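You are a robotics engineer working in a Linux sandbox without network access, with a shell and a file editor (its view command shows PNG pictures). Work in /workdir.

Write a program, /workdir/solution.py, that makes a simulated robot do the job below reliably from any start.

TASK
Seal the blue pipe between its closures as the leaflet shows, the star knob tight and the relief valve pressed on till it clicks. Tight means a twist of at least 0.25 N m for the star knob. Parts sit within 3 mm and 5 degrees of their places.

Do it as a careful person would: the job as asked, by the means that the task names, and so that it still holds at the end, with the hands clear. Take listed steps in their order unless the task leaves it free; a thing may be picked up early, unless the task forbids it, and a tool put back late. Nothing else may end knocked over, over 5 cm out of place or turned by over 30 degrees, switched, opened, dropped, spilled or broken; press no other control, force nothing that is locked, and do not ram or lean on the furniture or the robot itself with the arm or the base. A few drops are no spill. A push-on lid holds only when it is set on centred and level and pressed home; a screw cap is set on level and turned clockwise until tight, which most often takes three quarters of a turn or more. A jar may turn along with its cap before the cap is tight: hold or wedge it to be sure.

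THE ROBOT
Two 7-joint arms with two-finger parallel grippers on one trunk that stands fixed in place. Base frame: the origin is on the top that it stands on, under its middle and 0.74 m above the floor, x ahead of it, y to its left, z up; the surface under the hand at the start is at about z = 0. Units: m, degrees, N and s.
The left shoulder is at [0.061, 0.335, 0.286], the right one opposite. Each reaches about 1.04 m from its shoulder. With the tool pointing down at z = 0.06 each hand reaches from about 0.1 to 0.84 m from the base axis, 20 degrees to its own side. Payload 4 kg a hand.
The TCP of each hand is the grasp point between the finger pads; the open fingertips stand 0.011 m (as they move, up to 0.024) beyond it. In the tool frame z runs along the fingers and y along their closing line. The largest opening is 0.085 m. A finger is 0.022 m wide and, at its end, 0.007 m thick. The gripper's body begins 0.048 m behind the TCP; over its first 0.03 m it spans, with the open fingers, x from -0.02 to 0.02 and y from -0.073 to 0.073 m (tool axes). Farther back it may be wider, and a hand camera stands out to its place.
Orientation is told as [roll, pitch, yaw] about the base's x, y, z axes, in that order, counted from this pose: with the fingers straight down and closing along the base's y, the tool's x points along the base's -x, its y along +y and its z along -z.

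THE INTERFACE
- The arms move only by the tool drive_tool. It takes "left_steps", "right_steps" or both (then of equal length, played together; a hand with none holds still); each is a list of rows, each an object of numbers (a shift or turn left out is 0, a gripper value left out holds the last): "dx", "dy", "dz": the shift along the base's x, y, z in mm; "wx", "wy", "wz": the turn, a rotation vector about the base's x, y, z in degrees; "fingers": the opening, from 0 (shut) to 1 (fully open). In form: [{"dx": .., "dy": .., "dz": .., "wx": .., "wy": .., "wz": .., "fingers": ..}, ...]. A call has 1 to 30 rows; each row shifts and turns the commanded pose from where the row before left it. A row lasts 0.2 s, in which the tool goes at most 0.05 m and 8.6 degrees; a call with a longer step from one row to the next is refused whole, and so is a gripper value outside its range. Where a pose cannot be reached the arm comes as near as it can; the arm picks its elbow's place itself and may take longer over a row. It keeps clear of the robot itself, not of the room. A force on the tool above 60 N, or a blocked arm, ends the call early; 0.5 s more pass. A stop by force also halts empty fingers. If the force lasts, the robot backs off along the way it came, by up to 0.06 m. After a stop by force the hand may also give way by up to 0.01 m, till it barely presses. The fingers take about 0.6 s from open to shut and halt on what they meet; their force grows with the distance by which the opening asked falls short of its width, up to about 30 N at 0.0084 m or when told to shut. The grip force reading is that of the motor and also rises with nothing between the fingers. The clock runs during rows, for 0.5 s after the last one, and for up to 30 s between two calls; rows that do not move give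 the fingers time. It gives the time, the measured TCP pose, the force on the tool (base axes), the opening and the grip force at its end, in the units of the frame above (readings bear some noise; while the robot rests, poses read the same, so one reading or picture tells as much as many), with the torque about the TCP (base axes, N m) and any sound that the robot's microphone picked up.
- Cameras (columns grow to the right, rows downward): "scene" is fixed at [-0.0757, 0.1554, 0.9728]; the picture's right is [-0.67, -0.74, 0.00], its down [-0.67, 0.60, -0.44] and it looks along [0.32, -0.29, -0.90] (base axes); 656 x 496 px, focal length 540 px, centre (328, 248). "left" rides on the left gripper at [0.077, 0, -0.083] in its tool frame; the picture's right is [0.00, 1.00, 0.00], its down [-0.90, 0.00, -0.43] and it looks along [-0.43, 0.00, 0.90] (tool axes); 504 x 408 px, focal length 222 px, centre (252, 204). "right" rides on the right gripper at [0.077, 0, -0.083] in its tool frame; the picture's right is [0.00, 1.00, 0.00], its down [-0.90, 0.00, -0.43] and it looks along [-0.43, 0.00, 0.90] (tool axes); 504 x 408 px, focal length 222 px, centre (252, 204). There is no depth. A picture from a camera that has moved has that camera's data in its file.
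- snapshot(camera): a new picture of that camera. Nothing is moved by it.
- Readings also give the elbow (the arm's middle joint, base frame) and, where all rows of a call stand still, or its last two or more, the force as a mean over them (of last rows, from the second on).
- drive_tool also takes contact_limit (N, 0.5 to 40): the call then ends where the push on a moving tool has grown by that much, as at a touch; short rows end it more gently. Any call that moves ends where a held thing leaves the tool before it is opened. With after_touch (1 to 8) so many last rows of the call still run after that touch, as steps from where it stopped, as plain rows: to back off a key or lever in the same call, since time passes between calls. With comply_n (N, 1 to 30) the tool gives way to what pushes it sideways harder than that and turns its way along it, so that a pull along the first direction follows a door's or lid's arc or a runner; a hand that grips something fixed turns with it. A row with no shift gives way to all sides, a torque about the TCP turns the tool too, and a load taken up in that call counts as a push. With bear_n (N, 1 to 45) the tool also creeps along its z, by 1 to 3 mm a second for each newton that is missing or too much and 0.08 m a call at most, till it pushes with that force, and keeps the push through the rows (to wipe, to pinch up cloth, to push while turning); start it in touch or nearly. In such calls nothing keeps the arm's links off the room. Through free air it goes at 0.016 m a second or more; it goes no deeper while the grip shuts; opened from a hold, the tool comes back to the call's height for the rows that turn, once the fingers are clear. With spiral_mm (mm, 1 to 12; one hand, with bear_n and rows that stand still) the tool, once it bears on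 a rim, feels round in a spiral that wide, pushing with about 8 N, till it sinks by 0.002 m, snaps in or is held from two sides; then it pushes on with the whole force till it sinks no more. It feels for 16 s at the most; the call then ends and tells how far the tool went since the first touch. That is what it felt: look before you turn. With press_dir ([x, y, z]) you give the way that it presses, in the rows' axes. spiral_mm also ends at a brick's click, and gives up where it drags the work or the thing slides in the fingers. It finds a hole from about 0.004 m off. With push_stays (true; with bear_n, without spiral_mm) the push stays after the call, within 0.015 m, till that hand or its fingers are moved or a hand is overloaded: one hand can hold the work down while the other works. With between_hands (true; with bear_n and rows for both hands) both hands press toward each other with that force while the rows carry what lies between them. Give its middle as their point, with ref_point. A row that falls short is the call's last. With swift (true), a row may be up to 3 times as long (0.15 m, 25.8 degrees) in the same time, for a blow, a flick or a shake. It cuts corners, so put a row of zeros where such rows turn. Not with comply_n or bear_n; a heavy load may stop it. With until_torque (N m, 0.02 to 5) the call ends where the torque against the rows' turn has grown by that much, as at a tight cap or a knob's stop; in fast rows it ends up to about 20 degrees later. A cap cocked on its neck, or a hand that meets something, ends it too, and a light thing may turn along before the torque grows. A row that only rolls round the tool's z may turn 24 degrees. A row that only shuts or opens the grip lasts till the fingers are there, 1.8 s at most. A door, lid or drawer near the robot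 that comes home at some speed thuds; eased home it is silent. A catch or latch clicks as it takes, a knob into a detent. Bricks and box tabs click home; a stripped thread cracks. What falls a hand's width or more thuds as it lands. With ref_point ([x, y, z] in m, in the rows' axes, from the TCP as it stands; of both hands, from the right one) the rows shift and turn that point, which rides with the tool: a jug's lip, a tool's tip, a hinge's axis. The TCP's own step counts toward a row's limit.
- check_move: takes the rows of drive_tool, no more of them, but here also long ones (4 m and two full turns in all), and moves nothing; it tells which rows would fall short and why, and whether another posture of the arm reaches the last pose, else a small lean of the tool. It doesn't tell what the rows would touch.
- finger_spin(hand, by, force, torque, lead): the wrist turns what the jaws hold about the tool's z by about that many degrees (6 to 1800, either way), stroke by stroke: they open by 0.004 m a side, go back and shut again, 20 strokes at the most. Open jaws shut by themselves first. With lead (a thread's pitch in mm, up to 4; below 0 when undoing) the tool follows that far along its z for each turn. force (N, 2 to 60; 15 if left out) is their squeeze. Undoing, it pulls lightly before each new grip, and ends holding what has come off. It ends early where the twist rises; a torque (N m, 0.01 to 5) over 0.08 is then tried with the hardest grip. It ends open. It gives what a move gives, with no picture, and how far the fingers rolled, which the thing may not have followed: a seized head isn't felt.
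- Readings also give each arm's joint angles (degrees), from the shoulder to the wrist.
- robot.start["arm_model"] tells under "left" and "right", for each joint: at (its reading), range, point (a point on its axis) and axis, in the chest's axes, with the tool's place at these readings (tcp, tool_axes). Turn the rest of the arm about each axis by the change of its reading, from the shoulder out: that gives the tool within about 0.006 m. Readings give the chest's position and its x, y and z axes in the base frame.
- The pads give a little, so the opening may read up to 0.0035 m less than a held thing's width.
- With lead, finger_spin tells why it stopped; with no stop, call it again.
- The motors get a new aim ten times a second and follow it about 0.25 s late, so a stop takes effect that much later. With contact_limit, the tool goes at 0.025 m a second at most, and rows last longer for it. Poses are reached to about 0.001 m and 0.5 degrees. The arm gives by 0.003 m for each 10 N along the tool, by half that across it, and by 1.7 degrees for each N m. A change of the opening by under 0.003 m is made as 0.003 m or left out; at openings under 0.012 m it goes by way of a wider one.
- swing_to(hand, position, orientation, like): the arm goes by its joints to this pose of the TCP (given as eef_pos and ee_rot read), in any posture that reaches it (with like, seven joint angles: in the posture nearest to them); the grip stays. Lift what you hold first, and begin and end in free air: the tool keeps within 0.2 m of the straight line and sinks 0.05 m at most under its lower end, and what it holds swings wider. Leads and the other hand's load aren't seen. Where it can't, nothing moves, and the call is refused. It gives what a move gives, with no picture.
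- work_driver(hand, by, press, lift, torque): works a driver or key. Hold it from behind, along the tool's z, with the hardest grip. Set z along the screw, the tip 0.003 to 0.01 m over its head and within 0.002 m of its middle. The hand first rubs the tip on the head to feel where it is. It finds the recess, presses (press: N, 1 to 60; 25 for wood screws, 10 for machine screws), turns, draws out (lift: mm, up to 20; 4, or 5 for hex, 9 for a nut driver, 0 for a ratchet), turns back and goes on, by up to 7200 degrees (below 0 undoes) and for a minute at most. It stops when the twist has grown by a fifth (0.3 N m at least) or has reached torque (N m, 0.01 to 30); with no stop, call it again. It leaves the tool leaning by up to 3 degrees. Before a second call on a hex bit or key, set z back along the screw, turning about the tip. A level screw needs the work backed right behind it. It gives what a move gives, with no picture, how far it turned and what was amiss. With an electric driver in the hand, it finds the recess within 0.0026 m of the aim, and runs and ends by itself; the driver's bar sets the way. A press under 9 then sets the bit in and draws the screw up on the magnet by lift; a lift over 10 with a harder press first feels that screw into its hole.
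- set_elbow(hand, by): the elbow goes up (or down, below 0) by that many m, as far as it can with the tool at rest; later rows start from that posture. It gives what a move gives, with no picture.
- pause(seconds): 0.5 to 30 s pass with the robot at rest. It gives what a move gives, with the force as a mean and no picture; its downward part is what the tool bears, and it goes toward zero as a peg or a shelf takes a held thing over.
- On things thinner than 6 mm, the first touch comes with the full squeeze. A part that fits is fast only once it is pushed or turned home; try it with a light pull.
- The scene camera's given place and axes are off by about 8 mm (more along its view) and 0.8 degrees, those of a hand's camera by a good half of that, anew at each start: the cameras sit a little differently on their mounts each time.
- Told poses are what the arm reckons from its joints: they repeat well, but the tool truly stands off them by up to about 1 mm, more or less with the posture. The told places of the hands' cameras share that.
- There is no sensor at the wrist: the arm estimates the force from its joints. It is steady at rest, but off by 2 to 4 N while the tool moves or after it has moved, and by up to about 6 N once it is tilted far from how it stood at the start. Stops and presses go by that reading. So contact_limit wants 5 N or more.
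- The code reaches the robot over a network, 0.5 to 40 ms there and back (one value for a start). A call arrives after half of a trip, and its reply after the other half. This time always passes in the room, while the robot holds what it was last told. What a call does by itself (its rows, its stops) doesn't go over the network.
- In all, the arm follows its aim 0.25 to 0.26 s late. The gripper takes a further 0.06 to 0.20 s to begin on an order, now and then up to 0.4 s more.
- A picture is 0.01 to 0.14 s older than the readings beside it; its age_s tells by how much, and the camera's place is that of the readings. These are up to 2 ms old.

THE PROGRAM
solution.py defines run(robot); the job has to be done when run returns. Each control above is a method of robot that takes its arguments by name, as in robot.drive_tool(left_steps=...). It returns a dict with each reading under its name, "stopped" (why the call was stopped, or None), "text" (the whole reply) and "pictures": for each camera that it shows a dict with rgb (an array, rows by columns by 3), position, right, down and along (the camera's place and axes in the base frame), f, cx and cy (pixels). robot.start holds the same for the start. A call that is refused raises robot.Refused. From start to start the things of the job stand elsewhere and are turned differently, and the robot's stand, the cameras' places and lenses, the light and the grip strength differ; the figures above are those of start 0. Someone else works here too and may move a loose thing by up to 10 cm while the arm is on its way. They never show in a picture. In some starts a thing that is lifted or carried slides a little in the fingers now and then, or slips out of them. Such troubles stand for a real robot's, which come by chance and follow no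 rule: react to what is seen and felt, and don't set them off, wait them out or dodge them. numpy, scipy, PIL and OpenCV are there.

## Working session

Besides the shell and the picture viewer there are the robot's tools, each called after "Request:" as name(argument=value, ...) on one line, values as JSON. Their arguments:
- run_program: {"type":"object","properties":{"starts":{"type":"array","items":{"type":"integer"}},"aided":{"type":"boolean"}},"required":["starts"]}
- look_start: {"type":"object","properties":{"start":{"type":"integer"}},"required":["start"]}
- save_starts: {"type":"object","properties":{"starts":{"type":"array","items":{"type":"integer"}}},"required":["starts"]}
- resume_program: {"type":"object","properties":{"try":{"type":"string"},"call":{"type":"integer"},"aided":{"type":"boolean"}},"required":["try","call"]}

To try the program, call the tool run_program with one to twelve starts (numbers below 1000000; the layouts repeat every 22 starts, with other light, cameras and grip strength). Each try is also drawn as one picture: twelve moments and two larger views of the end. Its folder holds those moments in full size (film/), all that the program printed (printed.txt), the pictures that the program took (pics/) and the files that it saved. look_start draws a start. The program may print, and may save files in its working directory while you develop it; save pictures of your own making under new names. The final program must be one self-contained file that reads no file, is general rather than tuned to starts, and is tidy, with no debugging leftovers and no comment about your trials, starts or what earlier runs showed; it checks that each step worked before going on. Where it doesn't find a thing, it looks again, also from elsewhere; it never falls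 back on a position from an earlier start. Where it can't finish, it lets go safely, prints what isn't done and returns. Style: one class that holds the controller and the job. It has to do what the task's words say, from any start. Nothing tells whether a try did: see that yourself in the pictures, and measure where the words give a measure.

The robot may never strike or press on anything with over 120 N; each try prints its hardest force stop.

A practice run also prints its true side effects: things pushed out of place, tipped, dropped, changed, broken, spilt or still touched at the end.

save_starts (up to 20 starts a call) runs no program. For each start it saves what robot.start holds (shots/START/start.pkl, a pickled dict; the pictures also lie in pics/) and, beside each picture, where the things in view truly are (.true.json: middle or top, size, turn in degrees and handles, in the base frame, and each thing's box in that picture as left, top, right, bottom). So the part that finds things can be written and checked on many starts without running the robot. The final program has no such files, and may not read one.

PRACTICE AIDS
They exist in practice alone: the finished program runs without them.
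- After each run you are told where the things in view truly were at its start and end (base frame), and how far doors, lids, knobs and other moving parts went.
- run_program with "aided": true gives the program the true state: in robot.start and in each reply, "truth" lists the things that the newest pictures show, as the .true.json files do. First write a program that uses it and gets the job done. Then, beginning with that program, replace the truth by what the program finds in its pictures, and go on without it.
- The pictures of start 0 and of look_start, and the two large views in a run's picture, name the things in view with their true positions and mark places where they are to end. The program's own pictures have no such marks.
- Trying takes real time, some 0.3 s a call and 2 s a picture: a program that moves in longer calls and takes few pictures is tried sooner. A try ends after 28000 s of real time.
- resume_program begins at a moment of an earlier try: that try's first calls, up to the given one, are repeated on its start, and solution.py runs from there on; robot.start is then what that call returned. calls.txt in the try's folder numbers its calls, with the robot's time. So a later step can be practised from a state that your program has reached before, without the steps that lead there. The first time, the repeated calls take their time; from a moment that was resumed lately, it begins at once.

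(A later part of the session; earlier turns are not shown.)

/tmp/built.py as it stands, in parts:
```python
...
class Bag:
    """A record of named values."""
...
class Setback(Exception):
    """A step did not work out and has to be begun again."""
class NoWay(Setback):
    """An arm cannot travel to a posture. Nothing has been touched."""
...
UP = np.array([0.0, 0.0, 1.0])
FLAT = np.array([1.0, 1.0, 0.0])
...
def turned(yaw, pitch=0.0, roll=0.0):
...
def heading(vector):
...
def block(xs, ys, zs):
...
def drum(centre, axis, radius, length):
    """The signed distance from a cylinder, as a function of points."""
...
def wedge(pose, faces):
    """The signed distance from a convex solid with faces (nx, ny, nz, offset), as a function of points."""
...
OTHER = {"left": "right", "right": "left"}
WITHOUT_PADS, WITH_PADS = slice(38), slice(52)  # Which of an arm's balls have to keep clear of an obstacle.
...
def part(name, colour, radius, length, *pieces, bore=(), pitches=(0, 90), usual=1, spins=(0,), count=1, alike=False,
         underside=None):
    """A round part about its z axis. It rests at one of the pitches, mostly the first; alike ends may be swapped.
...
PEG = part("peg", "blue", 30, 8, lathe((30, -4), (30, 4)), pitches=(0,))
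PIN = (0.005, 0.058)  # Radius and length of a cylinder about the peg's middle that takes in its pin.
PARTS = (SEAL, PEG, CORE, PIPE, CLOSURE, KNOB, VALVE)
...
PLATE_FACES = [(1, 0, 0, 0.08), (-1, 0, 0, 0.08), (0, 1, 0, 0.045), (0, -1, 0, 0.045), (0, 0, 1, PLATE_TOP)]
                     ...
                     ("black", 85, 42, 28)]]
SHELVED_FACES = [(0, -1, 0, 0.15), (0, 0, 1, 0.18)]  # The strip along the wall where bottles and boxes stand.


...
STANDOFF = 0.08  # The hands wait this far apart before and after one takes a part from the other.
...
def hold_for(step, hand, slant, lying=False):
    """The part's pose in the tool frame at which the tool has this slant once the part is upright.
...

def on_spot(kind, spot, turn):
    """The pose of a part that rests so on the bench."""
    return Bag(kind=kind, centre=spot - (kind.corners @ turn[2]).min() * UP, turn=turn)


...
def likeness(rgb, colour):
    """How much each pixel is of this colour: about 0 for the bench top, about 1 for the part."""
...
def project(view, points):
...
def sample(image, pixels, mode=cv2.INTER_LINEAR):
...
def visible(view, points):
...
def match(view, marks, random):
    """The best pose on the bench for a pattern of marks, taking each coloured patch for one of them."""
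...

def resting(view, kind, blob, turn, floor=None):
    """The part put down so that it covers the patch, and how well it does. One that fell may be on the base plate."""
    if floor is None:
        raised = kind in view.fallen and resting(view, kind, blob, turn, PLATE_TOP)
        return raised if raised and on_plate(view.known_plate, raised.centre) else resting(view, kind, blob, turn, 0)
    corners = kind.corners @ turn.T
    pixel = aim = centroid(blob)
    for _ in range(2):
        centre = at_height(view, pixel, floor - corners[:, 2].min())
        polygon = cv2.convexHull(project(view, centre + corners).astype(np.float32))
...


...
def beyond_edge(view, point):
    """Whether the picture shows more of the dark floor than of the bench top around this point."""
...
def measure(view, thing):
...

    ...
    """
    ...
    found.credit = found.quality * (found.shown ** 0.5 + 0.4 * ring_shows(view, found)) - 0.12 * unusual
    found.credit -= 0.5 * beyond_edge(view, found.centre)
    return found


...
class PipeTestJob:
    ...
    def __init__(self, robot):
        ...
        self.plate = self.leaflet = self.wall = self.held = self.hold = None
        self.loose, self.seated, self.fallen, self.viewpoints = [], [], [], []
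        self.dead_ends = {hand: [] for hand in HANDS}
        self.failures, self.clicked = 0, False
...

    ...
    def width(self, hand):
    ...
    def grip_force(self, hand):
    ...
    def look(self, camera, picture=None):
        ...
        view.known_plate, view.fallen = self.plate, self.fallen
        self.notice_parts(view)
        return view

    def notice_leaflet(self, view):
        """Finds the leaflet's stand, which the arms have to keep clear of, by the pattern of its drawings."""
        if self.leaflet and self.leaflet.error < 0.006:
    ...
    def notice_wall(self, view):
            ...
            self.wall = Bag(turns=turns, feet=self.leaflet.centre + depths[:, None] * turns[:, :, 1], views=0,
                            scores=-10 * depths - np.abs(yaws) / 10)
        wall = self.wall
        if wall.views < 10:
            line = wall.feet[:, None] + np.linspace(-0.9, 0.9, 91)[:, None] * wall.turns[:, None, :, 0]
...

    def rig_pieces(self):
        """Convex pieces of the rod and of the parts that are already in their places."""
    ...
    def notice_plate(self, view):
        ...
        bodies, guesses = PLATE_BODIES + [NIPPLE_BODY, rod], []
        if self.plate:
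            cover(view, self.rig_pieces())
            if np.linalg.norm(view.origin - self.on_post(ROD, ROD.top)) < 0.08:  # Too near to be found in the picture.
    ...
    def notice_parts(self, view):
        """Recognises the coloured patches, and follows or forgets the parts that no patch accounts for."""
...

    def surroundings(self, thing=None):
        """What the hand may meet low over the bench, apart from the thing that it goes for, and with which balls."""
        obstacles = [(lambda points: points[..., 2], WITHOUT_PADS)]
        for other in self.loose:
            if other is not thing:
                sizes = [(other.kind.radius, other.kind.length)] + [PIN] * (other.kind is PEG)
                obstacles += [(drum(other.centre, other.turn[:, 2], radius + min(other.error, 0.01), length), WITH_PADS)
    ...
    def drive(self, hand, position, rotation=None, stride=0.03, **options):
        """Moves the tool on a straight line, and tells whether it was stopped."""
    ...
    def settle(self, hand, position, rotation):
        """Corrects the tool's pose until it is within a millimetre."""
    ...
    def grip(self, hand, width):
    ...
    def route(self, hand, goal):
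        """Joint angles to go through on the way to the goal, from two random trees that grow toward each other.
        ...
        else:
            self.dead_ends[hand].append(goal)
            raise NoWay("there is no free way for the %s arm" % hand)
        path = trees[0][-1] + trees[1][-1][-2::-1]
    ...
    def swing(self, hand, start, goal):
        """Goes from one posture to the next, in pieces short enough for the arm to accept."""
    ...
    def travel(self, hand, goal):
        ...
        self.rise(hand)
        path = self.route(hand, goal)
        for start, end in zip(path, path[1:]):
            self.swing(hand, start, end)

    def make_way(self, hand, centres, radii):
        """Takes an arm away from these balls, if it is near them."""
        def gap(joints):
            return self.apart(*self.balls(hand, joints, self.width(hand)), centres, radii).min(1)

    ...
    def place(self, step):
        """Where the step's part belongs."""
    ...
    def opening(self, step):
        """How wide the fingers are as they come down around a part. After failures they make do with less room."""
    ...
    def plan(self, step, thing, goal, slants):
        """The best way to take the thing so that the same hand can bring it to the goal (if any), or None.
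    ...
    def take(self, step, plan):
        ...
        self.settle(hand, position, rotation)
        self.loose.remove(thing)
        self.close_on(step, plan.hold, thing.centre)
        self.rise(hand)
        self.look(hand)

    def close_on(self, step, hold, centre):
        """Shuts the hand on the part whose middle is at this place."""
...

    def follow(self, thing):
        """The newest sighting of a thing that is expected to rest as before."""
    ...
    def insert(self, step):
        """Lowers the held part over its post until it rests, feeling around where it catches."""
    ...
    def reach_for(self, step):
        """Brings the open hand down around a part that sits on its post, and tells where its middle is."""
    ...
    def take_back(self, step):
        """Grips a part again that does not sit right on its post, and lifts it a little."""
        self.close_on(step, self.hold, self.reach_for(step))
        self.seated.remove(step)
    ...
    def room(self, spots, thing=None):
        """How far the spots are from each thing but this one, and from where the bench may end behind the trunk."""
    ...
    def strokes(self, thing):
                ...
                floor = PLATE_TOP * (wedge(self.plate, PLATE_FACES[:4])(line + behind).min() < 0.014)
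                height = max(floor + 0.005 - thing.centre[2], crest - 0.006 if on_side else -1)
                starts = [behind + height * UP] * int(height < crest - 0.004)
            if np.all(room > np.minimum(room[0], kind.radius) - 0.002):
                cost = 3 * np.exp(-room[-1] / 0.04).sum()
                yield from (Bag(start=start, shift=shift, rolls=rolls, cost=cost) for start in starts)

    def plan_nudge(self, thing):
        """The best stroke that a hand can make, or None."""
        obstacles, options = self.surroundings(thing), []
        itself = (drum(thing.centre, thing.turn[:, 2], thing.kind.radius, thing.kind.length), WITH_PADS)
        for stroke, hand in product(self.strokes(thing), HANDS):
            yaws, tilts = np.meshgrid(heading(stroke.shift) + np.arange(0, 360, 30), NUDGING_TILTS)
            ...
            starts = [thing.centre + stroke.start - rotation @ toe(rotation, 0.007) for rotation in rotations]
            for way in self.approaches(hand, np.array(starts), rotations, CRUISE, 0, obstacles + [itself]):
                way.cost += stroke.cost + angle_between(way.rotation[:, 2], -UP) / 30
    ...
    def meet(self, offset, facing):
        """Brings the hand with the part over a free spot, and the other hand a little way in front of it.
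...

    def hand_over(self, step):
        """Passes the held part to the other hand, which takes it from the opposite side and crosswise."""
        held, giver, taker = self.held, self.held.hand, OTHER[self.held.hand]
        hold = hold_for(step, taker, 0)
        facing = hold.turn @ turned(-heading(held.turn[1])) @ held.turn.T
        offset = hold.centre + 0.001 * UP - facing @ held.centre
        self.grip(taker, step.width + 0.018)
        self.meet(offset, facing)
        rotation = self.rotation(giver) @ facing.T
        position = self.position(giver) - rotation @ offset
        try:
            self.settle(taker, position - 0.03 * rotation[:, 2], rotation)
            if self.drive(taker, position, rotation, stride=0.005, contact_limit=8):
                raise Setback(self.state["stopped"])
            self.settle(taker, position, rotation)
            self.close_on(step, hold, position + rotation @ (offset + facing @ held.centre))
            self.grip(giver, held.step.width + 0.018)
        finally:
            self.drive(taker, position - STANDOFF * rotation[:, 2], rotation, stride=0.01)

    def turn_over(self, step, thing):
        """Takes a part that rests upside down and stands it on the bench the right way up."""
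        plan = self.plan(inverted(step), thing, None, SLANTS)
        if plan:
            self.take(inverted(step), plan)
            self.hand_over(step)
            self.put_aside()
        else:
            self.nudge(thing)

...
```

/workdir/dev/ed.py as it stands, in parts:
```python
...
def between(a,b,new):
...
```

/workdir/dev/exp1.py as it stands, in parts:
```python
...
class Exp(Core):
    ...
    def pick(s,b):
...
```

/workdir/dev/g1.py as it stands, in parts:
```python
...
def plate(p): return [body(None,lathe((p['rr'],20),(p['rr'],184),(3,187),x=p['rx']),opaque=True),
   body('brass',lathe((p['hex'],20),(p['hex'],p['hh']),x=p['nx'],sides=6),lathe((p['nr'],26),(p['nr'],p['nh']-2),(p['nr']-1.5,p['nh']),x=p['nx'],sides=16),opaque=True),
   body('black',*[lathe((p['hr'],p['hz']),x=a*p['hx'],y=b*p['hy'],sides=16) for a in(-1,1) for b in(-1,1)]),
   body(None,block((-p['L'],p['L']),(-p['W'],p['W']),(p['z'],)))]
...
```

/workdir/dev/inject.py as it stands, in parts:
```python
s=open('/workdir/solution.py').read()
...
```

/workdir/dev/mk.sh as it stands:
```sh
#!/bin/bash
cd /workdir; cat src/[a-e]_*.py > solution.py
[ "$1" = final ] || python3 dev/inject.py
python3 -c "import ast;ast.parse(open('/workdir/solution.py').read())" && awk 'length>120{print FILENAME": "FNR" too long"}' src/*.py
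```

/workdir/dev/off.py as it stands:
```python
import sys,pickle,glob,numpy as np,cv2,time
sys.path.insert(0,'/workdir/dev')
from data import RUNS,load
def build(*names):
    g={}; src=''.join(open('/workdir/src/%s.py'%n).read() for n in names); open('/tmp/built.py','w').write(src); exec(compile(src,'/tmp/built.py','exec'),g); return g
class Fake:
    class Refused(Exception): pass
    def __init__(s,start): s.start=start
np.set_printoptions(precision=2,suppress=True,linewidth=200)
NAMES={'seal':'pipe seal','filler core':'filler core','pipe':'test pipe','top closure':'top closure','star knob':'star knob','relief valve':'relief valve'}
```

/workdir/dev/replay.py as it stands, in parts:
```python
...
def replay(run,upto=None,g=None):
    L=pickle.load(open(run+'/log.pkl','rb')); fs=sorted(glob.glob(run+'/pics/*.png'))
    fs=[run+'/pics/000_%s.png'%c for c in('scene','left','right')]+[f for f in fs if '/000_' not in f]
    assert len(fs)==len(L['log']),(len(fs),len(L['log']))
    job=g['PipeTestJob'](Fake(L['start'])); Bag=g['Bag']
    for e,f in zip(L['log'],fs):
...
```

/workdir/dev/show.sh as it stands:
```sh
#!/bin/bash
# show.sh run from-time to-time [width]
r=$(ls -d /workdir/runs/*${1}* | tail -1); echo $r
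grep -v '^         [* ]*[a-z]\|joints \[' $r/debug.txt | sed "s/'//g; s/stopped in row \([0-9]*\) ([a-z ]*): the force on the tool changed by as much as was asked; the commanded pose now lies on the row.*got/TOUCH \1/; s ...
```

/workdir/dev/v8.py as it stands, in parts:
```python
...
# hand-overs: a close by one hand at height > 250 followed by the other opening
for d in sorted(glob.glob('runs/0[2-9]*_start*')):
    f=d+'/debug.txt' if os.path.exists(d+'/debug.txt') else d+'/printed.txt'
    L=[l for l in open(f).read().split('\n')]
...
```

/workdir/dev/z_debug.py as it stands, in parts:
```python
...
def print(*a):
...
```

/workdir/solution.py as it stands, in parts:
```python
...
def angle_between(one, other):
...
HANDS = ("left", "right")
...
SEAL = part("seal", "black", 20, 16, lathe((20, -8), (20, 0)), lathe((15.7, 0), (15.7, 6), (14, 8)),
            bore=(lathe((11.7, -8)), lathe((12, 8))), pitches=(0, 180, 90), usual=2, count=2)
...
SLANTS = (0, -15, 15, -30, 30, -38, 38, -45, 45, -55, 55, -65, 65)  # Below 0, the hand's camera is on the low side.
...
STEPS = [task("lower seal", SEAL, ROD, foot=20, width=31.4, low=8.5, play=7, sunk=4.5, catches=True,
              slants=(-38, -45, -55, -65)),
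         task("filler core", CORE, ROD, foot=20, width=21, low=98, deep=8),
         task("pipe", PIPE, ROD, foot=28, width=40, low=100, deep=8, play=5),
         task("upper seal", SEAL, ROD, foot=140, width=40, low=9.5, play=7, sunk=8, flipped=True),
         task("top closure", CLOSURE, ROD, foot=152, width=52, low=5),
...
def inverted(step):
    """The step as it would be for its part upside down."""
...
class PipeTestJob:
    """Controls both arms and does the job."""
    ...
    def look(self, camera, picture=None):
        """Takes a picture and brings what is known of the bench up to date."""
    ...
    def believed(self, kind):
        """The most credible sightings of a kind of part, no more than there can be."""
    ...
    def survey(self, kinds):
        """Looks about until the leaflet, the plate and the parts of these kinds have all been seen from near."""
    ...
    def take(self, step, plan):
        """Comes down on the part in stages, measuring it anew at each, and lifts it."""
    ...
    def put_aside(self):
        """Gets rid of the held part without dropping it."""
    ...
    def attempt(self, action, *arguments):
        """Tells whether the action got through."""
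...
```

```bash
cd /workdir; dev/show.sh 041_start17 108 150 200 | head -40
```

```text
/workdir/runs/041_start17
 108.2 r drive 4x{dx: 0.25, dy: 0.07, dz: -24.45, wx: -0.03, wy: -0.04, wz: 0.05} {contact_limit: 8} -> [143.2 193.3 59.4] [0.0, -0.2, 143.6] F [1.8, 1.2, 1.2] w 0.0 32.0 
 108.9 r drive 1x{dx: 0.39, dy: 0.68, dz: 0.09, wx: -0.12, wy: -0.16, wz: 0.2} -> [143.8 194. 59.2] [0.0, 0.4, 144.0] F [2.5, -0.7, 1.5] w 0.0 32.1 
 115.0 r drive 28x{dx: -1.16, dy: -1.59} {contact_limit: 10} -> [109.4 149.1 60.4] [-0.1, 0.3, 144.0] F [1.6, 0.1, 3.8] w 0.0 32.1 
 116.6 r drive 5x{dx: 1.3, dy: 1.78, dz: 2.0} -> [116.5 158.6 69.6] [-0.1, 0.3, 143.9] F [1.4, 1.2, 2.5] w 0.0 31.9 
 117.6 r drive 2x{dx: 13.55, dy: 17.69, dz: 9.94} -> [143.8 193.8 89.3] [0.0, 0.3, 143.9] F [2.1, -0.5, 0.6] w 0.0 32.4 
 119.9 r drive 9x{dz: 18.97} -> [143.2 193.3 261.3] [-0.2, 0.3, 143.9] F [2.0, 0.6, 0.0] w 0.0 33.2 
 121.2 r drive 1x{fingers: 1.0} -> [143.5 194.1 260.7] [-0.2, 0.3, 143.9] F [3.2, -0.3, 0.5] w 85.1 0.0 
 LOOK 16 right 1.5s plate q0.82 s1.00 u1.6 [182. 196.5] yaw143.5 e[ 1. 0.5 -0.5]
 PLAN lower seal [126.4 169.4 18.3] none None
 123.8 l swing_to dev0 -> [180. 772.5 371.7] [0.0, -0.1, 149.4] F [0.9, -0.2, 1.1] w 50.0 0.1 
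 125.1 r drive 1x{fingers: 0.0} -> [143.5 194.1 260.5] [-0.1, 0.3, 143.9] F [3.2, -0.3, 0.6] w 0.0 30.4 
 126.1 r swing_to dev2 -> [143.7 192.7 293. ] [0.0, -0.2, 143.9] F [1.7, 0.4, 1.7] w 0.0 29.9 
 LOOK 17 right 1.3s plate q0.84 s1.00 u1.7 [181.8 196.2] yaw143.5 e[ 0.8 0.2 -0.5]
 128.9 r drive 5x{dx: 0.14, dy: 0.08, dz: -26.46, wx: -0.02, wy: -0.03, wz: -0.01} -> [144.2 193. 159.4] [0.0, 0.3, 143.9] F [1.6, 0.5, 2.1] w 0.0 30.3 
 LOOK 18 right 1.3s plate q0.78 s0.89 u1.4 [182. 196.2] yaw143.4 e[ 1. 0.2 -0.5]
 134.8 r drive 4x{dx: 0.1, dz: -24.97, wx: 0.04, wy: 0.06, wz: -0.01} {contact_limit: 8} -> [144.2 193. 60.2] [-0.1, 0.3, 143.9] F [1.3, 0.8, 2.7] w 0.0 30.0 
 135.5 r drive 1x{dx: 0.4, dy: 0.01, dz: -0.69, wx: 0.1, wy: 0.3, wz: -0.04} -> [145.1 193.2 60.2] [-0.1, -0.4, 143.9] F [1.1, 1.3, 3.0] w 0.0 30.0 
 136.2 r drive 1x{dx: -0.5, dy: -0.19, dz: -0.69, wx: -0.32, wy: -0.26, wz: -0.04} -> [143.7 193.2 58.9] [0.3, -0.1, 144.0] F [0.5, 1.9, 3.3] w 0.0 30.1 
 136.9 r drive 1x{dx: 0.9, dy: -0.19, dz: 0.61, wx: 0.18, wy: -0.26, wz: -0.14} -> [144.5 193.2 59.5] [-0.1, 0.3, 143.4] F [1.8, -0.3, 1.8] w 0.0 30.0 
 143.1 r drive 28x{dx: -1.16, dy: -1.59} {contact_limit: 10} -> [111.8 148.3 59.5] [-0.1, 0.3, 143.5] F [1.1, 2.3, 1.6] w 0.0 29.9 
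 144.6 r drive 5x{dx: 1.3, dy: 1.78, dz: 2.0} -> [118.2 157.3 69.6] [-0.1, 0.3, 143.4] F [1.6, -0.3, 0.3] w 0.0 29.4 
 145.5 r drive 2x{dx: 13.2, dy: 17.86, dz: 9.95} -> [144.6 192.7 88.6] [0.1, 0.3, 143.5] F [1.0, -1.2, 1.4] w 0.0 29.9 
 147.8 r drive 9x{dz: 19.01} -> [144.7 192.6 260.9] [-0.1, 0.3, 143.4] F [1.9, 0.9, 1.1] w 0.0 29.7 
 149.1 r drive 1x{fingers: 1.0} -> [144.8 192.6 260.7] [-0.1, 0.3, 143.4] F [1.7, 0.8, 1.4] w 84.8 0.1 
 LOOK 19 right 1.1s plate q0.84 s1.00 u1.6 [181.4 196.5] yaw143.4 e[ 0.4 0.5 -0.5]
 PLAN lower seal [125.7 169.2 18.2] none None
```

```bash
cd /workdir; cat > /tmp/e3.py <<'E'
import sys
sys.path.insert(0,'/workdir/dev'); from ed import *
sub('''crest - 0.006 if on_side else -1)''','''0.003 if on_side else -1)''')
# tabu
sub('''                cost = 3 * np.exp(-room[-1] / 0.04).sum()
''','''                cost = 3 * np.exp(-room[-1] / 0.04).sum()
                cost += sum(6 * np.exp(-((line[-1] - spot) ** 2).sum() / 0.03 ** 2) for spot in self.nudged_from)
''')
sub('''        self.loose.remove(thing)
        self.search_around = thing.centre + stroke.shift
''','''        self.loose.remove(thing)
        self.nudged_from.append(thing.centre)
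        self.search_around = thing.centre + stroke.shift
''')
sub('''        self.loose, self.seated, self.fallen, self.viewpoints = [], [], [], []
''','''        self.loose, self.seated, self.fallen, self.viewpoints, self.nudged_from = [], [], [], [], []
''')
# dead ends
sub('''            self.dead_ends[hand].append(goal)
            raise NoWay("there is no free way''','''            raise NoWay("there is no free way''')
sub('''        path = self.route(hand, goal)
        for start, end in zip(path, path[1:]):
            self.swing(hand, start, end)
''','''        try:
            path = self.route(hand, goal)
            for start, end in zip(path, path[1:]):
                self.swing(hand, start, end)
        except NoWay:
            self.dead_ends[hand].append(goal)
            raise
''')
# overlap with the plate
sub('''    found.credit -= 0.5 * beyond_edge(view, found.centre)
''','''    found.credit -= 0.5 * beyond_edge(view, found.centre) + 0.3 * sunk_in(view.known_plate, found)
''')
sub('''def resting(view, kind''','''def sunk_in(plate, thing):
    """Whether a part as it was sighted would clearly reach into the base plate."""
    corners = thing.centre + thing.kind.corners @ thing.turn.T
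    return bool(plate) and wedge(plate, PLATE_FACES)(corners).min() < -0.004 - thing.error - plate.error


def resting(view, kind''')
# shelf
sub('''SHELVED_FACES = [(0, -1, 0, 0.15), (0, 0, 1, 0.18)]  # The strip along the wall where bottles and boxes stand.
''','''# The strip along the wall where bottles and boxes stand, and rows of spots across it.
STRIP_FACES = [(0, -1, 0, 0.15), (0, 0, 1, 0.18)]
STRIP_ROWS = np.array([block(along, np.arange(-135, -44, 15), 0) for along in range(-1100, 1101, 10)])
''')
sub('''                            scores=-10 * depths - np.abs(yaws) / 10)
''','''                            scores=-10 * depths - np.abs(yaws) / 10, bare=np.zeros(len(STRIP_ROWS), bool))
''')
sub('''    def rig_pieces(self):''','''    def notice_strip(self, view):
        """Notes the stretches of the strip along the wall that show nothing but the bench top and loose parts."""
        spots = self.wall.centre + STRIP_ROWS @ self.wall.turn.T
        bare = visible(view, spots) & (likeness(sample(view.rgb, project(view, spots)), "dark") < 0.7)
        for thing in self.loose:
            bare |= bulk(thing)(spots) < 0.02
        self.wall.bare |= np.convolve(bare.all(1), np.ones(9), "same") == 9

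    def rig_pieces(self):''')
sub('''        self.notice_parts(view)
        return view
''','''        self.notice_parts(view)
        if self.wall and self.wall.views == WALL_VIEWS:
            self.notice_strip(view)
        return view
''')
sub('''        if wall.views < 10:''','''        if wall.views < WALL_VIEWS:''')
sub('''# The strip along the wall where bottles''','''WALL_VIEWS = 10  # So many pictures settle where the wall is.
# The strip along the wall where bottles''')
sub('''def on_spot(kind''','''def bulk(thing, margin=0.0):
    """The signed distance from a part, as a function of points."""
    return drum(thing.centre, thing.turn[:, 2], thing.kind.radius + margin, thing.kind.length)


def on_spot(kind''')
between('''        for other in self.loose:
            if other is not thing:
                sizes''','''        if self.plate:
            balls, beside''','''        obstacles += [(bulk(other, min(other.error, 0.01)), WITH_PADS) for other in self.loose if other is not thing]
        obstacles += [(drum(peg.centre, UP, PIN.radius + min(peg.error, 0.01), PIN.length), WITH_PADS)
                      for peg in self.loose if peg.kind is PEG]
        if self.wall:
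            obstacles.append((self.strip() if thing else wedge(self.wall, STRIP_FACES), WITHOUT_PADS))
''')
sub('''PIN = (0.005, 0.058)  # Radius and length of a cylinder about the peg's middle that takes in its pin.''','''PIN = Bag(radius=0.005, length=0.058)  # A cylinder about the peg's middle that takes in its pin.''')
sub('''    def surroundings(self''','''    def strip(self):
        """The distance from those stretches of the strip along the wall that have not been seen bare."""
        wall, stops = self.wall, STRIP_ROWS[:, 0, 0]
        whole, aside = wedge(wall, STRIP_FACES), np.abs(stops[:, None] - stops[~wall.bare]).min(1)
        return lambda points: whole(points).clip(np.interp((points - wall.centre) @ wall.turn[:, 0], stops, aside))

    def surroundings(self''')
sub('''        itself = (drum(thing.centre, thing.turn[:, 2], thing.kind.radius, thing.kind.length), WITH_PADS)
''','')
sub('''CRUISE, 0, obstacles + [itself]):''','''CRUISE, 0, [*obstacles, itself]):''')
sub('''        obstacles, options = self.surroundings(thing), []
        for stroke''','''        obstacles, itself, options = self.surroundings(thing), (bulk(thing), WITH_PADS), []
        for stroke''')
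# hand-over
between('''    def close_on(self''','''    def follow(self''','''    def close_on(self, step, hand):
        """Shuts the hand and makes sure that it has something as wide as the part."""
        self.grip(hand, step.squeeze)
        if not -0.009 < self.width(hand) - step.width < 0.004 or self.grip_force(hand) < 1:
            self.grip(hand, self.opening(step))
            raise Setback("the grip on the %s failed" % step.kind.name)

    def grasp(self, step, hold, centre):
        """Takes hold of the part whose middle is at this place."""
        hand = hold.hand
        self.close_on(step, hand)
        self.hold, self.clicked = hold, False
        self.held = Bag(centre=(centre - self.position(hand)) @ self.rotation(hand) * (1, 0, 1), turn=hold.turn,
                        hand=hand, kind=step.kind, step=step, width=self.width(hand), force=self.grip_force(hand),
                        setbacks=0)

''')
sub('''        self.close_on(step, plan.hold, thing.centre)''','''        self.grasp(step, plan.hold, thing.centre)''')
sub('''        self.close_on(step, self.hold, self.reach_for(step))''','''        self.grasp(step, self.hold, self.reach_for(step))''')
between('''    def hand_over(self''','''    def turn_over(self''','''    def hand_over(self, step):
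        """Passes the held part to the other hand, which takes it from the opposite side and crosswise.

        The first hand lets go by degrees, so that a squeezed seal does not spring out of the other.
        """
        held, giver, taker = self.held, self.held.hand, OTHER[self.held.hand]
        hold = hold_for(step, taker, 0)
        hold.centre = hold.centre + (-0.002 if step.width == 2 * step.kind.radius else 0.0005) * UP
        facing = hold.turn @ turned(-heading(held.turn[1])) @ held.turn.T
        offset = hold.centre - facing @ held.centre
        self.grip(taker, step.width + 0.018)
        self.meet(offset, facing)
        rotation = self.rotation(giver) @ facing.T
        position = self.position(giver) - rotation @ offset
        try:
            self.settle(taker, position - 0.03 * rotation[:, 2], rotation)
            if self.drive(taker, position, rotation, stride=0.005, contact_limit=8):
                raise Setback(self.state["stopped"])
            self.settle(taker, position, rotation)
            held.force = 0
            self.close_on(step, taker)
            self.held = None
            for slack in (-0.004, -0.001, 0.002, 0.018):
                self.grip(giver, held.step.width + slack)
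            self.grasp(step, hold, position + rotation @ hold.centre)
        finally:
            self.drive(taker, position - STANDOFF * rotation[:, 2], rotation, stride=0.01)

''')
E
python3 /tmp/e3.py; dev/mk.sh; cat > dev/v9.py <<'E'
from off import *
from replay import replay
import os
g=build('a_head','b_robot','c_see','d_move','e_job'); globals().update({k:v for k,v in g.items() if k[0]!='_'})
seen=set()
for d in sorted(glob.glob('../runs/0[1-4]*_start*'))[::-1][int(sys.argv[1])::2]:
    n=int(d.split('start')[1])%22
    if n in seen or not os.path.exists(d+'/log.pkl'): continue
    seen.add(n); T={}
    try:
        for job,e,v in replay(d,40,g):
            for x in e['truth'] or []:
                if x['name'] in('reagent bottle','retain box','leaflet'): T[x['name']]=np.array(x['centre'])
    except Exception as x: print(d,repr(x)); continue
    w=job.wall; s=['.' if b else '#' for b in w.bare[::2]]; out=[]
    for k,c in T.items():
        a=(c-w.centre)@w.turn; i=int(round((a[0]+1.1)/.02)); s[i]=k.split()[-1][2].upper() if s[i]=='#' else '!'
        if k!='leaflet': out.append((round(1000*float(job.strip()(c*FLAT)))))
    print('%2d'%n,''.join(s),out,flush=True)
E
cd dev; (python3 v9.py 0 > /tmp/v9a & python3 v9.py 1 > /tmp/v9b; wait); sort -n /tmp/v9a /tmp/v9b | awk '!s[$1]++'
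```

```text
../runs/011_start16 KeyError('seated')
../runs/011_start3 KeyError('seated')
../runs/012_start0 KeyError('seated')
../runs/012_start9 KeyError('seated')
../runs/013_start14 KeyError('seated')
../runs/013_start15 KeyError('seated')
../runs/013_start17 KeyError('seated')
../runs/013_start18 KeyError('seated')
../runs/013_start19 KeyError('seated')
../runs/013_start20 KeyError('seated')
../runs/013_start21 KeyError('seated')
 1 #########################################################A####################T################################ [0]
 2 ################################.............###########A###############T########X############################# [0, 0]
 3 ######################################........#########A####################################################### []
 4 ######################################################A################........####T########X################## [0, 0]
 5 ################################..........##############A############################T######################### [0]
 6 ############..########................##################A##############...#####T############################.## [0]
 7 ##################............................###########A###############T########X############################ [0, 0]
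 8 #####################...................###############A##############...#####T########X###################..## [0, 0]
 9 ##############################...........###############A##############.....####T############################## [0]
10 #####################..........................#######A######################################################## []
11 #######..############.....................#############A###################T########X##############..........## [0, 0]
12 #############..#################..............########A########################T#########################..#### [0]
13 ######################################################A#########################T##########################..## [0]
15 #################............................####..###################################################.......## []
16 ######.########.................................##.#####A###################################################### []
17 #################..#######.................##############A############...........###T########################## [0]
18 #######################..................#############A##############.....##################################### []
19 ##############################............#####################...#########..###############################.## []
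20 ########........#########.............#################A###############.....######T########X################### [0, 0]
```

```bash
cd /workdir/dev; cat > v10.py <<'E'
from off import *
from replay import replay
g=build('a_head','b_robot','c_see','d_move','e_job'); globals().update({k:v for k,v in g.items() if k[0]!='_'})
g['PipeTestJob'].__init__.__defaults__
first=True
for job,e,v in replay('../runs/041_start7',None,g):
    if first: job.fallen.append(SEAL); first=False
    t=[t for t in job.loose if t.kind is SEAL and t.centre[0]>.5]
    if t and e['seated']==3 and not e['held']:
        w=job.wall; s=['.' if b else '#' for b in w.bare[::2]]; a=(t[0].centre-w.centre)@w.turn; s[int(round((a[0]+1.1)/.02))]='S'
        p=job.plan(STEPS[3],t[0],job.place(STEPS[3]),SLANTS)
        print(e['n'],e['cam'],''.join(s[:60]),a,p and (round(p.cost,2),round(angle_between(p.pick.rotation[:,2],-UP))))
E
python3 v10.py; cd ..; cat > dev/z_pass.py <<'E'

# ---- test: pass each seal from hand to hand many times
def _runp(s):
    for camera in ("scene", *HANDS): s.look(camera, s.robot.start["pictures"][camera])
    for hand in HANDS: s.attempt(s.rise, hand)
    s.survey([SEAL]); n=0
    for rep in range(4):
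        try:
            s.survey([SEAL]); things=s.believed(SEAL); t=things[rep%len(things)]
            st=STEPS[0] if t.turn[2,2]>0 else STEPS[3]
            p=s.plan(st,t,None,SLANTS)
            if not p: continue
            s.take(st,p)
            for k in range(3):
                st=inverted(st); s.hand_over(st); n+=1; s.look(s.held.hand)
                if k<2: s.put_aside(); s.survey([SEAL]); t=min(s.believed(SEAL),key=lambda t:np.linalg.norm(t.centre-s.position(s.hold.hand))); s.take(st,s.plan(st,t,None,SLANTS))
            s.put_aside()
        except Setback as x:
            print('Setback:',x); s.attempt(s.recover,STEPS[0],True)
    print('TEST passes',n)
PipeTestJob.run=_runp
E
dev/mk.sh; cat dev/z_pass.py >> solution.py
```

```text
53 left #####.#########........S....................##########...### [-0.65 -0.05  0.01] None
54 scene #####.#########........S....................##########...### [-0.65 -0.05  0.01] None
55 left #####.#########........S....................##########...### [-0.65 -0.05  0.01] None
56 scene #####.#########........S....................##########...### [-0.65 -0.05  0.01] None
57 left #####.#########........S....................##########...### [-0.65 -0.05  0.01] None
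58 scene #####.#########........S....................##########...### [-0.65 -0.05  0.01] None
59 left #####.#########........S....................##########...### [-0.65 -0.05  0.01] None
60 scene #####.#########........S....................##########...### [-0.65 -0.05  0.01] None
61 left #####.#########........S....................##########...### [-0.65 -0.05  0.01] None
62 scene #####.#########........S....................##########...### [-0.65 -0.05  0.01] None
63 left #####.#########........S....................##########...### [-0.65 -0.05  0.01] None
64 scene #####.#########........S....................##########...### [-0.65 -0.05  0.01] None
65 left #####.#########........S....................##########...### [-0.65 -0.05  0.01] None
66 scene #####.#########........S....................##########...### [-0.65 -0.05  0.01] None
67 left #####.#########........S....................##########...### [-0.65 -0.05  0.01] None
68 scene #####.#########........S....................##########...### [-0.65 -0.05  0.01] None
69 scene #####.#########........S....................##########...### [-0.65 -0.05  0.01] None
```

Request:
run_program(starts=[8,10,11,18], aided=true)

```text
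start 8: the program ran to its end; ended at 556 s after 260 calls; force stops 0; side effects: none; picture: runs/042_start8/film.png
truly, at the start (base frame, m): bottom closure middle [0.265, -0.132, 0.094], turned -154.0 degrees; pipe seal middle [0.223, 0.007, 0.008], turned 155.0 degrees; test pipe middle [0.089, 0.216, 0.06], turned -115.0 degrees; pipe seal middle [0.039, -0.196, 0.008], turned -97.0 degrees; top closure middle [0.182, -0.377, 0.01], turned -54.0 degrees; star knob middle [0.263, -0.258, 0.012], turned -111.0 degrees; relief valve middle [0.179, -0.262, 0.02], turned -86.0 degrees; leaflet middle [0.482, -0.092, 0.133], turned -87.0 degrees; reagent bottle middle [0.59, -0.54, 0.078], turned -105.0 degrees; retain box middle [0.59, -0.72, 0.038], turned -93.0 degrees
truly, at the end (base frame, m): bottom closure middle [0.265, -0.132, 0.094], turned -154.0 degrees; test pipe middle [0.089, 0.216, 0.06], turned -115.0 degrees; pipe seal middle [0.028, -0.256, 0.008], turned -112.0 degrees; top closure middle [0.182, -0.377, 0.01], turned -54.0 degrees; star knob middle [0.263, -0.258, 0.012], turned -111.0 degrees; relief valve middle [0.179, -0.262, 0.02], turned -86.0 degrees
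Setback: the seal is not where it was
Setback: the grip on the seal failed
Setback: it found no way there; nothing moved
Setback: something is in the way of the right hand
TEST passes 0

start 10: the program ran to its end; ended at 805 s after 466 calls; force stops 0; side effects: none; picture: runs/042_start10/film.png
truly, at the start (base frame, m): bottom closure middle [0.274, -0.294, 0.094], turned 7.0 degrees; pipe seal middle [0.122, -0.256, 0.008], turned -41.0 degrees; filler core middle [0.281, -0.09, 0.065], turned -51.0 degrees; test pipe middle [0.045, -0.168, 0.06], turned 35.0 degrees; pipe seal middle [0.295, -0.475, 0.008], turned -62.0 degrees; top closure middle [0.399, -0.545, 0.01], turned -73.0 degrees; star knob middle [0.475, -0.302, 0.012], turned -58.0 degrees; relief valve middle [0.382, -0.394, 0.02], turned -33.0 degrees; leaflet middle [0.587, -0.17, 0.133], turned -39.0 degrees; core peg middle [0.281, -0.09, 0.016], turned -51.0 degrees
truly, at the end (base frame, m): bottom closure middle [0.274, -0.294, 0.094], turned 7.0 degrees; pipe seal middle [0.303, -0.182, 0.008], turned -145.0 degrees; filler core middle [0.281, -0.09, 0.065], turned -51.0 degrees; test pipe middle [0.045, -0.168, 0.06], turned 35.0 degrees; pipe seal middle [0.15, -0.02, 0.008], turned 168.0 degrees; top closure middle [0.399, -0.545, 0.01], turned -73.0 degrees; star knob middle [0.475, -0.302, 0.012], turned -58.0 degrees; relief valve middle [0.382, -0.394, 0.02], turned -33.0 degrees; core peg middle [0.281, -0.09, 0.016], turned -51.0 degrees
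Setback: there is no free way for the left arm
TEST passes 9

start 11: the program ran to its end; ended at 822 s after 486 calls; force stops 0; side effects: none; picture: runs/042_start11/film.png
truly, at the start (base frame, m): bottom closure middle [0.19, -0.122, 0.094], turned -115.0 degrees; pipe seal middle [0.047, -0.105, 0.008], turned -98.0 degrees; filler core middle [0.092, 0.066, 0.065], turned -95.0 degrees; test pipe middle [-0.01, 0.1, 0.06], turned -163.0 degrees; pipe seal middle [0.149, -0.288, 0.008], turned -120.0 degrees; star knob middle [0.174, -0.368, 0.012], turned -85.0 degrees; relief valve middle [0.178, -0.455, 0.011], turned 29.0 degrees; leaflet middle [0.401, -0.188, 0.133], turned -95.0 degrees; reagent bottle middle [0.54, -0.59, 0.078], turned -105.0 degrees; retain box middle [0.54, -0.77, 0.038], turned -93.0 degrees
truly, at the end (base frame, m): bottom closure middle [0.19, -0.122, 0.094], turned -115.0 degrees; pipe seal middle [0.293, 0.22, 0.019], turned 70.0 degrees; filler core middle [0.092, 0.066, 0.065], turned -95.0 degrees; test pipe middle [-0.01, 0.1, 0.06], turned -163.0 degrees; pipe seal middle [0.224, -0.26, 0.008], turned -9.0 degrees; star knob middle [0.174, -0.368, 0.012], turned -85.0 degrees; relief valve middle [0.178, -0.455, 0.011], turned 29.0 degrees
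Setback: the grip on the seal failed
Setback: the grip on the seal failed
TEST passes 9

start 18: the program ran to its end; ended at 868 s after 522 calls; force stops 0; side effects: none; picture: runs/042_start18/film.png
truly, at the start (base frame, m): bottom closure middle [0.352, -0.375, 0.094], turned -26.0 degrees; pipe seal middle [0.198, -0.431, 0.008], turned 130.0 degrees; filler core middle [0.176, -0.254, 0.065], turned -19.0 degrees; test pipe middle [0.161, -0.108, 0.06], turned -67.0 degrees; pipe seal middle [0.401, -0.543, 0.008], turned -35.0 degrees; top closure middle [0.338, -0.583, 0.01], turned 124.0 degrees; star knob middle [0.487, -0.485, 0.012], turned -166.0 degrees; relief valve middle [0.548, -0.587, 0.02], turned -37.0 degrees; leaflet middle [0.559, -0.1, 0.133], turned -31.0 degrees; core peg middle [0.176, -0.254, 0.016], turned -19.0 degrees
truly, at the end (base frame, m): bottom closure middle [0.352, -0.375, 0.094], turned -26.0 degrees; pipe seal middle [0.258, -0.173, 0.008], turned -105.0 degrees; filler core middle [0.176, -0.254, 0.065], turned -19.0 degrees; test pipe middle [0.161, -0.108, 0.06], turned -67.0 degrees; pipe seal middle [0.376, -0.237, 0.008], turned -76.0 degrees; top closure middle [0.338, -0.583, 0.01], turned 124.0 degrees; star knob middle [0.487, -0.485, 0.012], turned -166.0 degrees; relief valve middle [0.548, -0.587, 0.02], turned -37.0 degrees; leaflet middle [0.559, -0.1, 0.133], turned -31.0 degrees; core peg middle [0.176, -0.254, 0.016], turned -19.0 degrees
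TEST passes 12
```

```bash
cd /workdir; for r in 8 11; do echo == $r; grep -B11 "Setback: the grip" runs/042_start$r/debug.txt | grep -v "^         \|joints" | sed "s/'//g; s/  */ /g" | cut -c1-250; done; sed -i "s#f=d+'/debug.txt' if#f=d+'/debug.txt' if#; s#runs/0\[2-9\]\*_start\*#runs/%s_start*'%__import__('sys').argv[1]+'#" dev/v8.py; python3 - <<'E'
import glob,re
for d in sorted(glob.glob('/workdir/runs/042*')):
    L=open(d+'/debug.txt').read().split('\n')
    for i,l in enumerate(L[:-6]):
        m=re.match(r" +([\d.]+) ([lr]) drive 1x\{'fingers': (0\.0|0\.29|0\.39)\} +-> \[ *([-\d.]+) +([-\d.]+) +([-\d.]+) *\] (\[.*?\]) F (\[.*?\]) w ([\d.]+) ([\d.]+)(.*)",l)
        if m and float(m[6])>270 and 'fingers' in L[i+1] and 'fingers' in L[i+4]:
            print(d[-7:],m[1],m[3],m[7],' | '.join(re.sub(r'.*w ([\d.]+) ([\d.]+)',r'\1 \2',x)[:22] for x in L[i:i+6]))
E
```

```text
== 8
 101.3 l drive 6x{dx: -2.08, dy: -4.54, dz: 0.02, wx: 0.04} {contact_limit: 8} -> [239.7 162.8 492.7] [-89.3, -58.1, -24.3] F [5.6, 3.4, 0.3] w 58.5 0.0 
 102.8 l drive 1x{fingers: 0.39} -> [239.7 163.1 492.6] [-89.2, -58.1, -24.3] F [4.9, 3.7, 0.8] w 33.8 7.5 
 103.5 r drive 1x{fingers: 0.32} -> [221.5 120. 492.5] [-90.2, -31.9, 156.4] F [-3.5, 1.4, -1.5] w 27.0 8.2 
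 104.6 r drive 1x{fingers: 0.36} -> [221.5 120. 492.5] [-90.3, -31.4, 156.4] F [-2.9, 1.4, -1.9] w 30.0 0.0 [heard: thud, stopped in row 1 (left hand): the held thing left the tool; the commanded pose is now the measured one]
 105.8 r drive 1x{fingers: 0.39} -> [221.5 120. 492.5] [-90.3, -31.4, 156.4] F [-2.9, 1.5, -1.9] w 33.1 0.0 [heard: thud, thud]
 106.8 r drive 1x{fingers: 0.58} -> [221.5 120. 492.5] [-90.3, -31.4, 156.4] F [-3.0, 1.4, -1.8] w 49.0 0.1 
 107.5 l drive 1x{fingers: 0.39} -> [239.6 162.9 492.5] [-89.2, -58.3, -24.3] F [4.8, 3.7, 0.6] w 32.7 0.1 
 108.6 l drive 1x{fingers: 0.68} -> [239.6 162.9 492.5] [-89.2, -58.3, -24.3] F [4.7, 3.6, 0.7] w 58.1 0.1 
 110.7 l drive 8x{dx: 4.03, dy: 9.09, dz: 0.09, wx: -0.02, wy: 0.04, wz: -0.01} -> [271.8 235.8 493. ] [-89.2, -58.3, -24.3] F [4.7, 1.2, 0.1] w 58.1 0.1 
Setback: the grip on the seal failed
== 11
 674.6 r drive 1x{fingers: 0.68} -> [216. 53.9 171.1] [0.3, 0.0, 44.9] F [0.8, 0.5, 0.9] w 58.3 0.1 
 675.9 r drive 3x{dx: 0.19, dy: 0.21, dz: -26.45, wx: -0.07, wy: -0.07, wz: 0.03} -> [216.7 54.4 91.1] [0.0, -0.2, 45.4] F [1.1, 0.3, 0.7] w 58.3 0.1 
 LOOK 70 right 0.4s noplate [(0.92, 0.13)]
 679.2 r drive 2x{dx: 0.11, dy: 0.13, dz: -29.68, wx: -0.07, wy: 0.07, wz: -0.2} {contact_limit: 12} -> [216.7 54.4 32.3] [0.0, -0.1, 44.8] F [1.4, -0.5, 0.7] w 58.3 0.0 
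 LOOK 71 right 0.5s noplate [(0.78, 0.06)]
 680.7 r drive 1x{fingers: 0.39} -> [216.9 54.5 32.5] [0.2, 0.4, 44.8] F [0.9, -0.2, 0.1] w 33.1 0.1 
 681.8 r drive 1x{fingers: 0.68} -> [216.9 54.5 32.4] [0.2, 0.4, 44.8] F [1.1, -0.2, 0.3] w 58.3 0.1 
Setback: the grip on the seal failed
--
 811.7 r drive 7x{dx: -2.94, dy: 3.14, dz: 0.41, wx: 0.01, wy: -0.02, wz: -0.01} {contact_limit: 8} -> [206.9 51.9 481.5] [-96.2, 16.6, -139.8] F [4.0, -3.3, -0.4] w 49.7 0.0 
 813.0 r drive 1x{fingers: 0.29} -> [207.3 51.7 481.6] [-96.5, 16.7, -139.9] F [2.7, -2.6, -1.6] w 24.5 12.2 
 813.7 l drive 1x{fingers: 0.42} -> [173.5 90.1 486.4] [-38.7, 63.6, 94.5] F [-2.0, -3.1, 0.7] w 36.0 0.1 [stopped in row 1 (right hand): the held thing left the tool; the commanded pose is now the measured one]
 815.0 l drive 1x{fingers: 0.46} -> [173.5 90.1 486.4] [-38.7, 63.6, 94.5] F [-2.0, -3.2, 0.7] w 39.2 0.0 [heard: thud]
 816.2 l drive 1x{fingers: 0.49} -> [173.5 90.1 486.3] [-38.7, 63.6, 94.5] F [-2.0, -3.1, 0.8] w 42.1 0.1 
 817.1 l drive 1x{fingers: 0.68} -> [173.5 90.1 486.3] [-38.7, 63.6, 94.5] F [-2.1, -3.2, 0.8] w 58.0 0.0 
 817.9 r drive 1x{fingers: 0.29} -> [207. 51.8 481.6] [-96.3, 16.7, -139.9] F [3.1, -2.7, -2.0] w 24.5 0.1 
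 818.8 r drive 1x{fingers: 0.58} -> [207. 51.8 481.6] [-96.3, 16.7, -139.9] F [3.1, -2.7, -1.7] w 49.7 0.0 
 820.9 r drive 8x{dx: 6.63, dy: -7.34, dz: -1.09, wx: -0.03, wy: 0.05, wz: -0.01} -> [259.3 -7.3 472.6] [-96.4, 16.3, -140.1] F [2.5, -1.9, -1.1] w 49.7 0.1 
Setback: the grip on the seal failed
start10 64.4 0.39 [29.2, -70.3, 109.0] 35.2 5.0  | 26.9 6.2  | 30.7 1.5  | 33.6 0.1  | 49.6 0.0  | 34.4 2.7 
start10 144.2 0.29 [-81.4, 5.6, -128.9] 26.4 4.9  | 35.2 4.8  | 39.2 0.6  | 41.9 0.1  | 57.9 0.1  | 25.9 4.4 
start10 248.1 0.39 [19.6, 78.7, -2.3] 35.5 7.6  | 27.2 8.1  | 30.7 0.5  | 33.6 0.1  | 49.6 0.0  | 33.9 3.3 
start10 349.6 0.29 [62.4, -55.7, -101.9] 26.9 6.0  | 35.2 6.5  | 39.7 1.1  | 41.9 0.1  | 57.9 0.1  | 25.9 5.6 
start10 420.6 0.39 [-94.4, 23.8, -127.5] 35.2 5.9  | 26.9 6.7  | 30.7 0.8  | 33.6 0.1  | 49.6 0.0  | 34.4 3.8 
start10 502.4 0.29 [-84.8, 69.6, -122.8] 26.9 6.4  | 36.0 6.8  | 39.7 0.0  | 42.4 0.1  | 58.4 0.1  | 25.6 3.7 
start10 603.0 0.39 [110.0, -37.3, 48.8] 36.0 7.2  | 27.5 8.6  | 31.2 0.2 ['stopped in  | 33.9 0.0  | 49.3 0.1  | 33.9 3.9 
start10 691.0 0.29 [-97.1, 22.2, -135.0] 27.2 7.0  | 35.5 6.9  | 39.7 0.7  | 42.4 0.0  | 58.4 0.0  | 26.4 4.0 
start10 776.7 0.39 [-94.0, -8.9, -125.2] 35.2 5.2  | 26.4 5.3  | 30.4 0.0  | 33.3 0.0  | 49.3 0.1  | 34.4 3.1 
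start11 82.5 0.39 [56.3, 8.4, -28.5] 34.9 5.3  | 25.9 6.0  | 31.0 0.0  | 33.5 0.0  | 49.7 0.1  | 34.6 3.0 
start11 156.0 0.29 [124.6, -67.5, 114.4] 27.4 7.6  | 35.6 9.5  | 39.2 0.2  | 42.5 0.0  | 58.3 0.2  | 25.2 4.9 
start11 243.4 0.39 [62.9, 64.1, 93.1] 34.9 7.4  | 26.6 7.2  | 31.0 0.5  | 33.5 0.1  | 49.7 0.0  | 33.8 3.5 
start11 312.6 0.29 [29.6, 55.1, -91.3] 26.6 7.2  | 34.9 6.9  | 39.6 0.2  | 42.8 0.0  | 57.6 0.1  | 25.9 5.2 
start11 385.8 0.39 [63.1, 51.8, 92.1] 35.3 8.4  | 26.6 8.0  | 31.0 2.1  | 33.8 0.0  | 50.0 0.1  | 33.8 3.8 
start11 454.9 0.29 [-36.7, 56.8, -175.8] 25.9 7.5 ['stopped in  | 36.7 6.6  | 39.2 0.1  | 42.5 0.1  | 58.3 0.0  | 25.2 5.5 
start11 534.3 0.29 [-25.2, -41.3, 116.9] 26.6 9.3 ['stopped in  | 38.2 4.7  | 38.2 5.5  | 41.8 0.1  | 57.6 0.1  | 25.6 4.9 
start11 612.1 0.39 [59.8, 8.5, 166.1] 34.9 7.8  | 26.3 7.3  | 31.0 1.6  | 33.5 0.1  | 49.7 0.0  | 33.8 3.2 
start11 738.1 0.39 [-44.5, 46.9, 48.3] 34.9 6.8  | 26.6 7.6  | 31.3 2.6  | 33.5 0.0  | 50.0 0.2  | 33.8 3.9 
start11 813.0 0.29 [-96.5, 16.7, -139.9] 24.5 12.2  | 36.0 0.1 ['stopped in  | 39.2 0.0 ['heard: thud | 42.1 0.1  | 58.0 0.0  | 24.5 0.1 
start11 817.9 0.29 [-96.3, 16.7, -139.9] 24.5 0.1  | 49.7 0.0  | 49.7 0.1  | Setback: the grip on t | 58.3 0.0  |    LOOK 87 scene 1.2s 
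start18 53.5 0.29 [60.9, 61.0, 162.7] 26.5 6.2  | 35.1 5.7  | 38.7 0.0  | 42.1 0.0  | 58.0 0.1  | 26.0 4.0 
start18 122.0 0.39 [-85.2, 10.2, 178.5] 34.3 5.0  | 26.5 5.3  | 30.7 0.0  | 34.1 0.0  | 49.9 0.1  | 34.1 3.2 
start18 191.3 0.29 [65.0, 40.5, 174.2] 27.3 5.6  | 35.6 6.9  | 39.3 0.1  | 42.1 0.1  | 58.0 0.1  | 25.5 4.1 
start18 260.6 0.39 [132.0, 87.7, 42.7] 35.6 6.7  | 26.8 7.1  | 30.4 0.3  | 33.5 0.0  | 49.7 0.1  | 34.1 3.0 
start18 331.9 0.29 [-31.3, 60.6, 61.0] 26.8 6.1  | 35.1 6.2  | 39.5 1.8  | 42.4 0.0  | 58.5 0.2  | 26.0 4.2 
start18 402.8 0.39 [33.7, 82.1, -54.2] 35.6 6.5  | 26.5 6.5  | 30.7 1.0  | 33.5 0.0  | 49.7 0.0  | 34.3 3.6 
start18 482.3 0.39 [48.4, 10.7, 165.7] 36.4 10.5  | 28.9 4.3  | 31.7 0.0  | 34.3 0.1  | 49.7 0.1  | 33.5 3.2 
start18 545.9 0.29 [-61.2, 67.8, -149.1] 28.9 12.6  | 38.5 7.2  | 38.7 0.2  | 42.1 0.1  | 58.0 0.0  | 26.0 3.9 
start18 618.7 0.39 [-34.3, -58.0, -42.0] 36.9 9.9  | 29.1 3.8  | 29.6 6.2  | 33.3 0.0  | 49.1 0.1  | 34.1 2.8 
start18 686.8 0.29 [-86.6, 34.4, -169.6] 26.5 6.3  | 35.6 6.9  | 39.5 0.9  | 42.4 0.1  | 58.5 0.1  | 26.0 4.6 
start18 762.2 0.39 [75.2, -19.5, -164.8] 37.7 13.6  | 29.6 7.1  | 30.4 0.5  | 33.3 0.1  | 49.1 0.1  | 34.1 2.8 
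start18 836.9 0.29 [-98.2, 70.6, 177.2] 28.3 11.3  | 37.7 4.2  | 38.0 5.1  | 42.4 0.0  | 58.5 0.1  | 25.5 3.5 
_start8 102.8 0.39 [-89.2, -58.1, -24.3] 33.8 7.5  | 27.0 8.2  | 30.0 0.0 ['heard: thud | 33.1 0.0 ['heard: thud | 49.0 0.1  | 32.7 0.1 
_start8 107.5 0.39 [-89.2, -58.3, -24.3] 32.7 0.1  | 58.1 0.1  | 58.1 0.1  | Setback: the grip on t | 58.1 0.0  |    LOOK 18 scene 1.4s 
```

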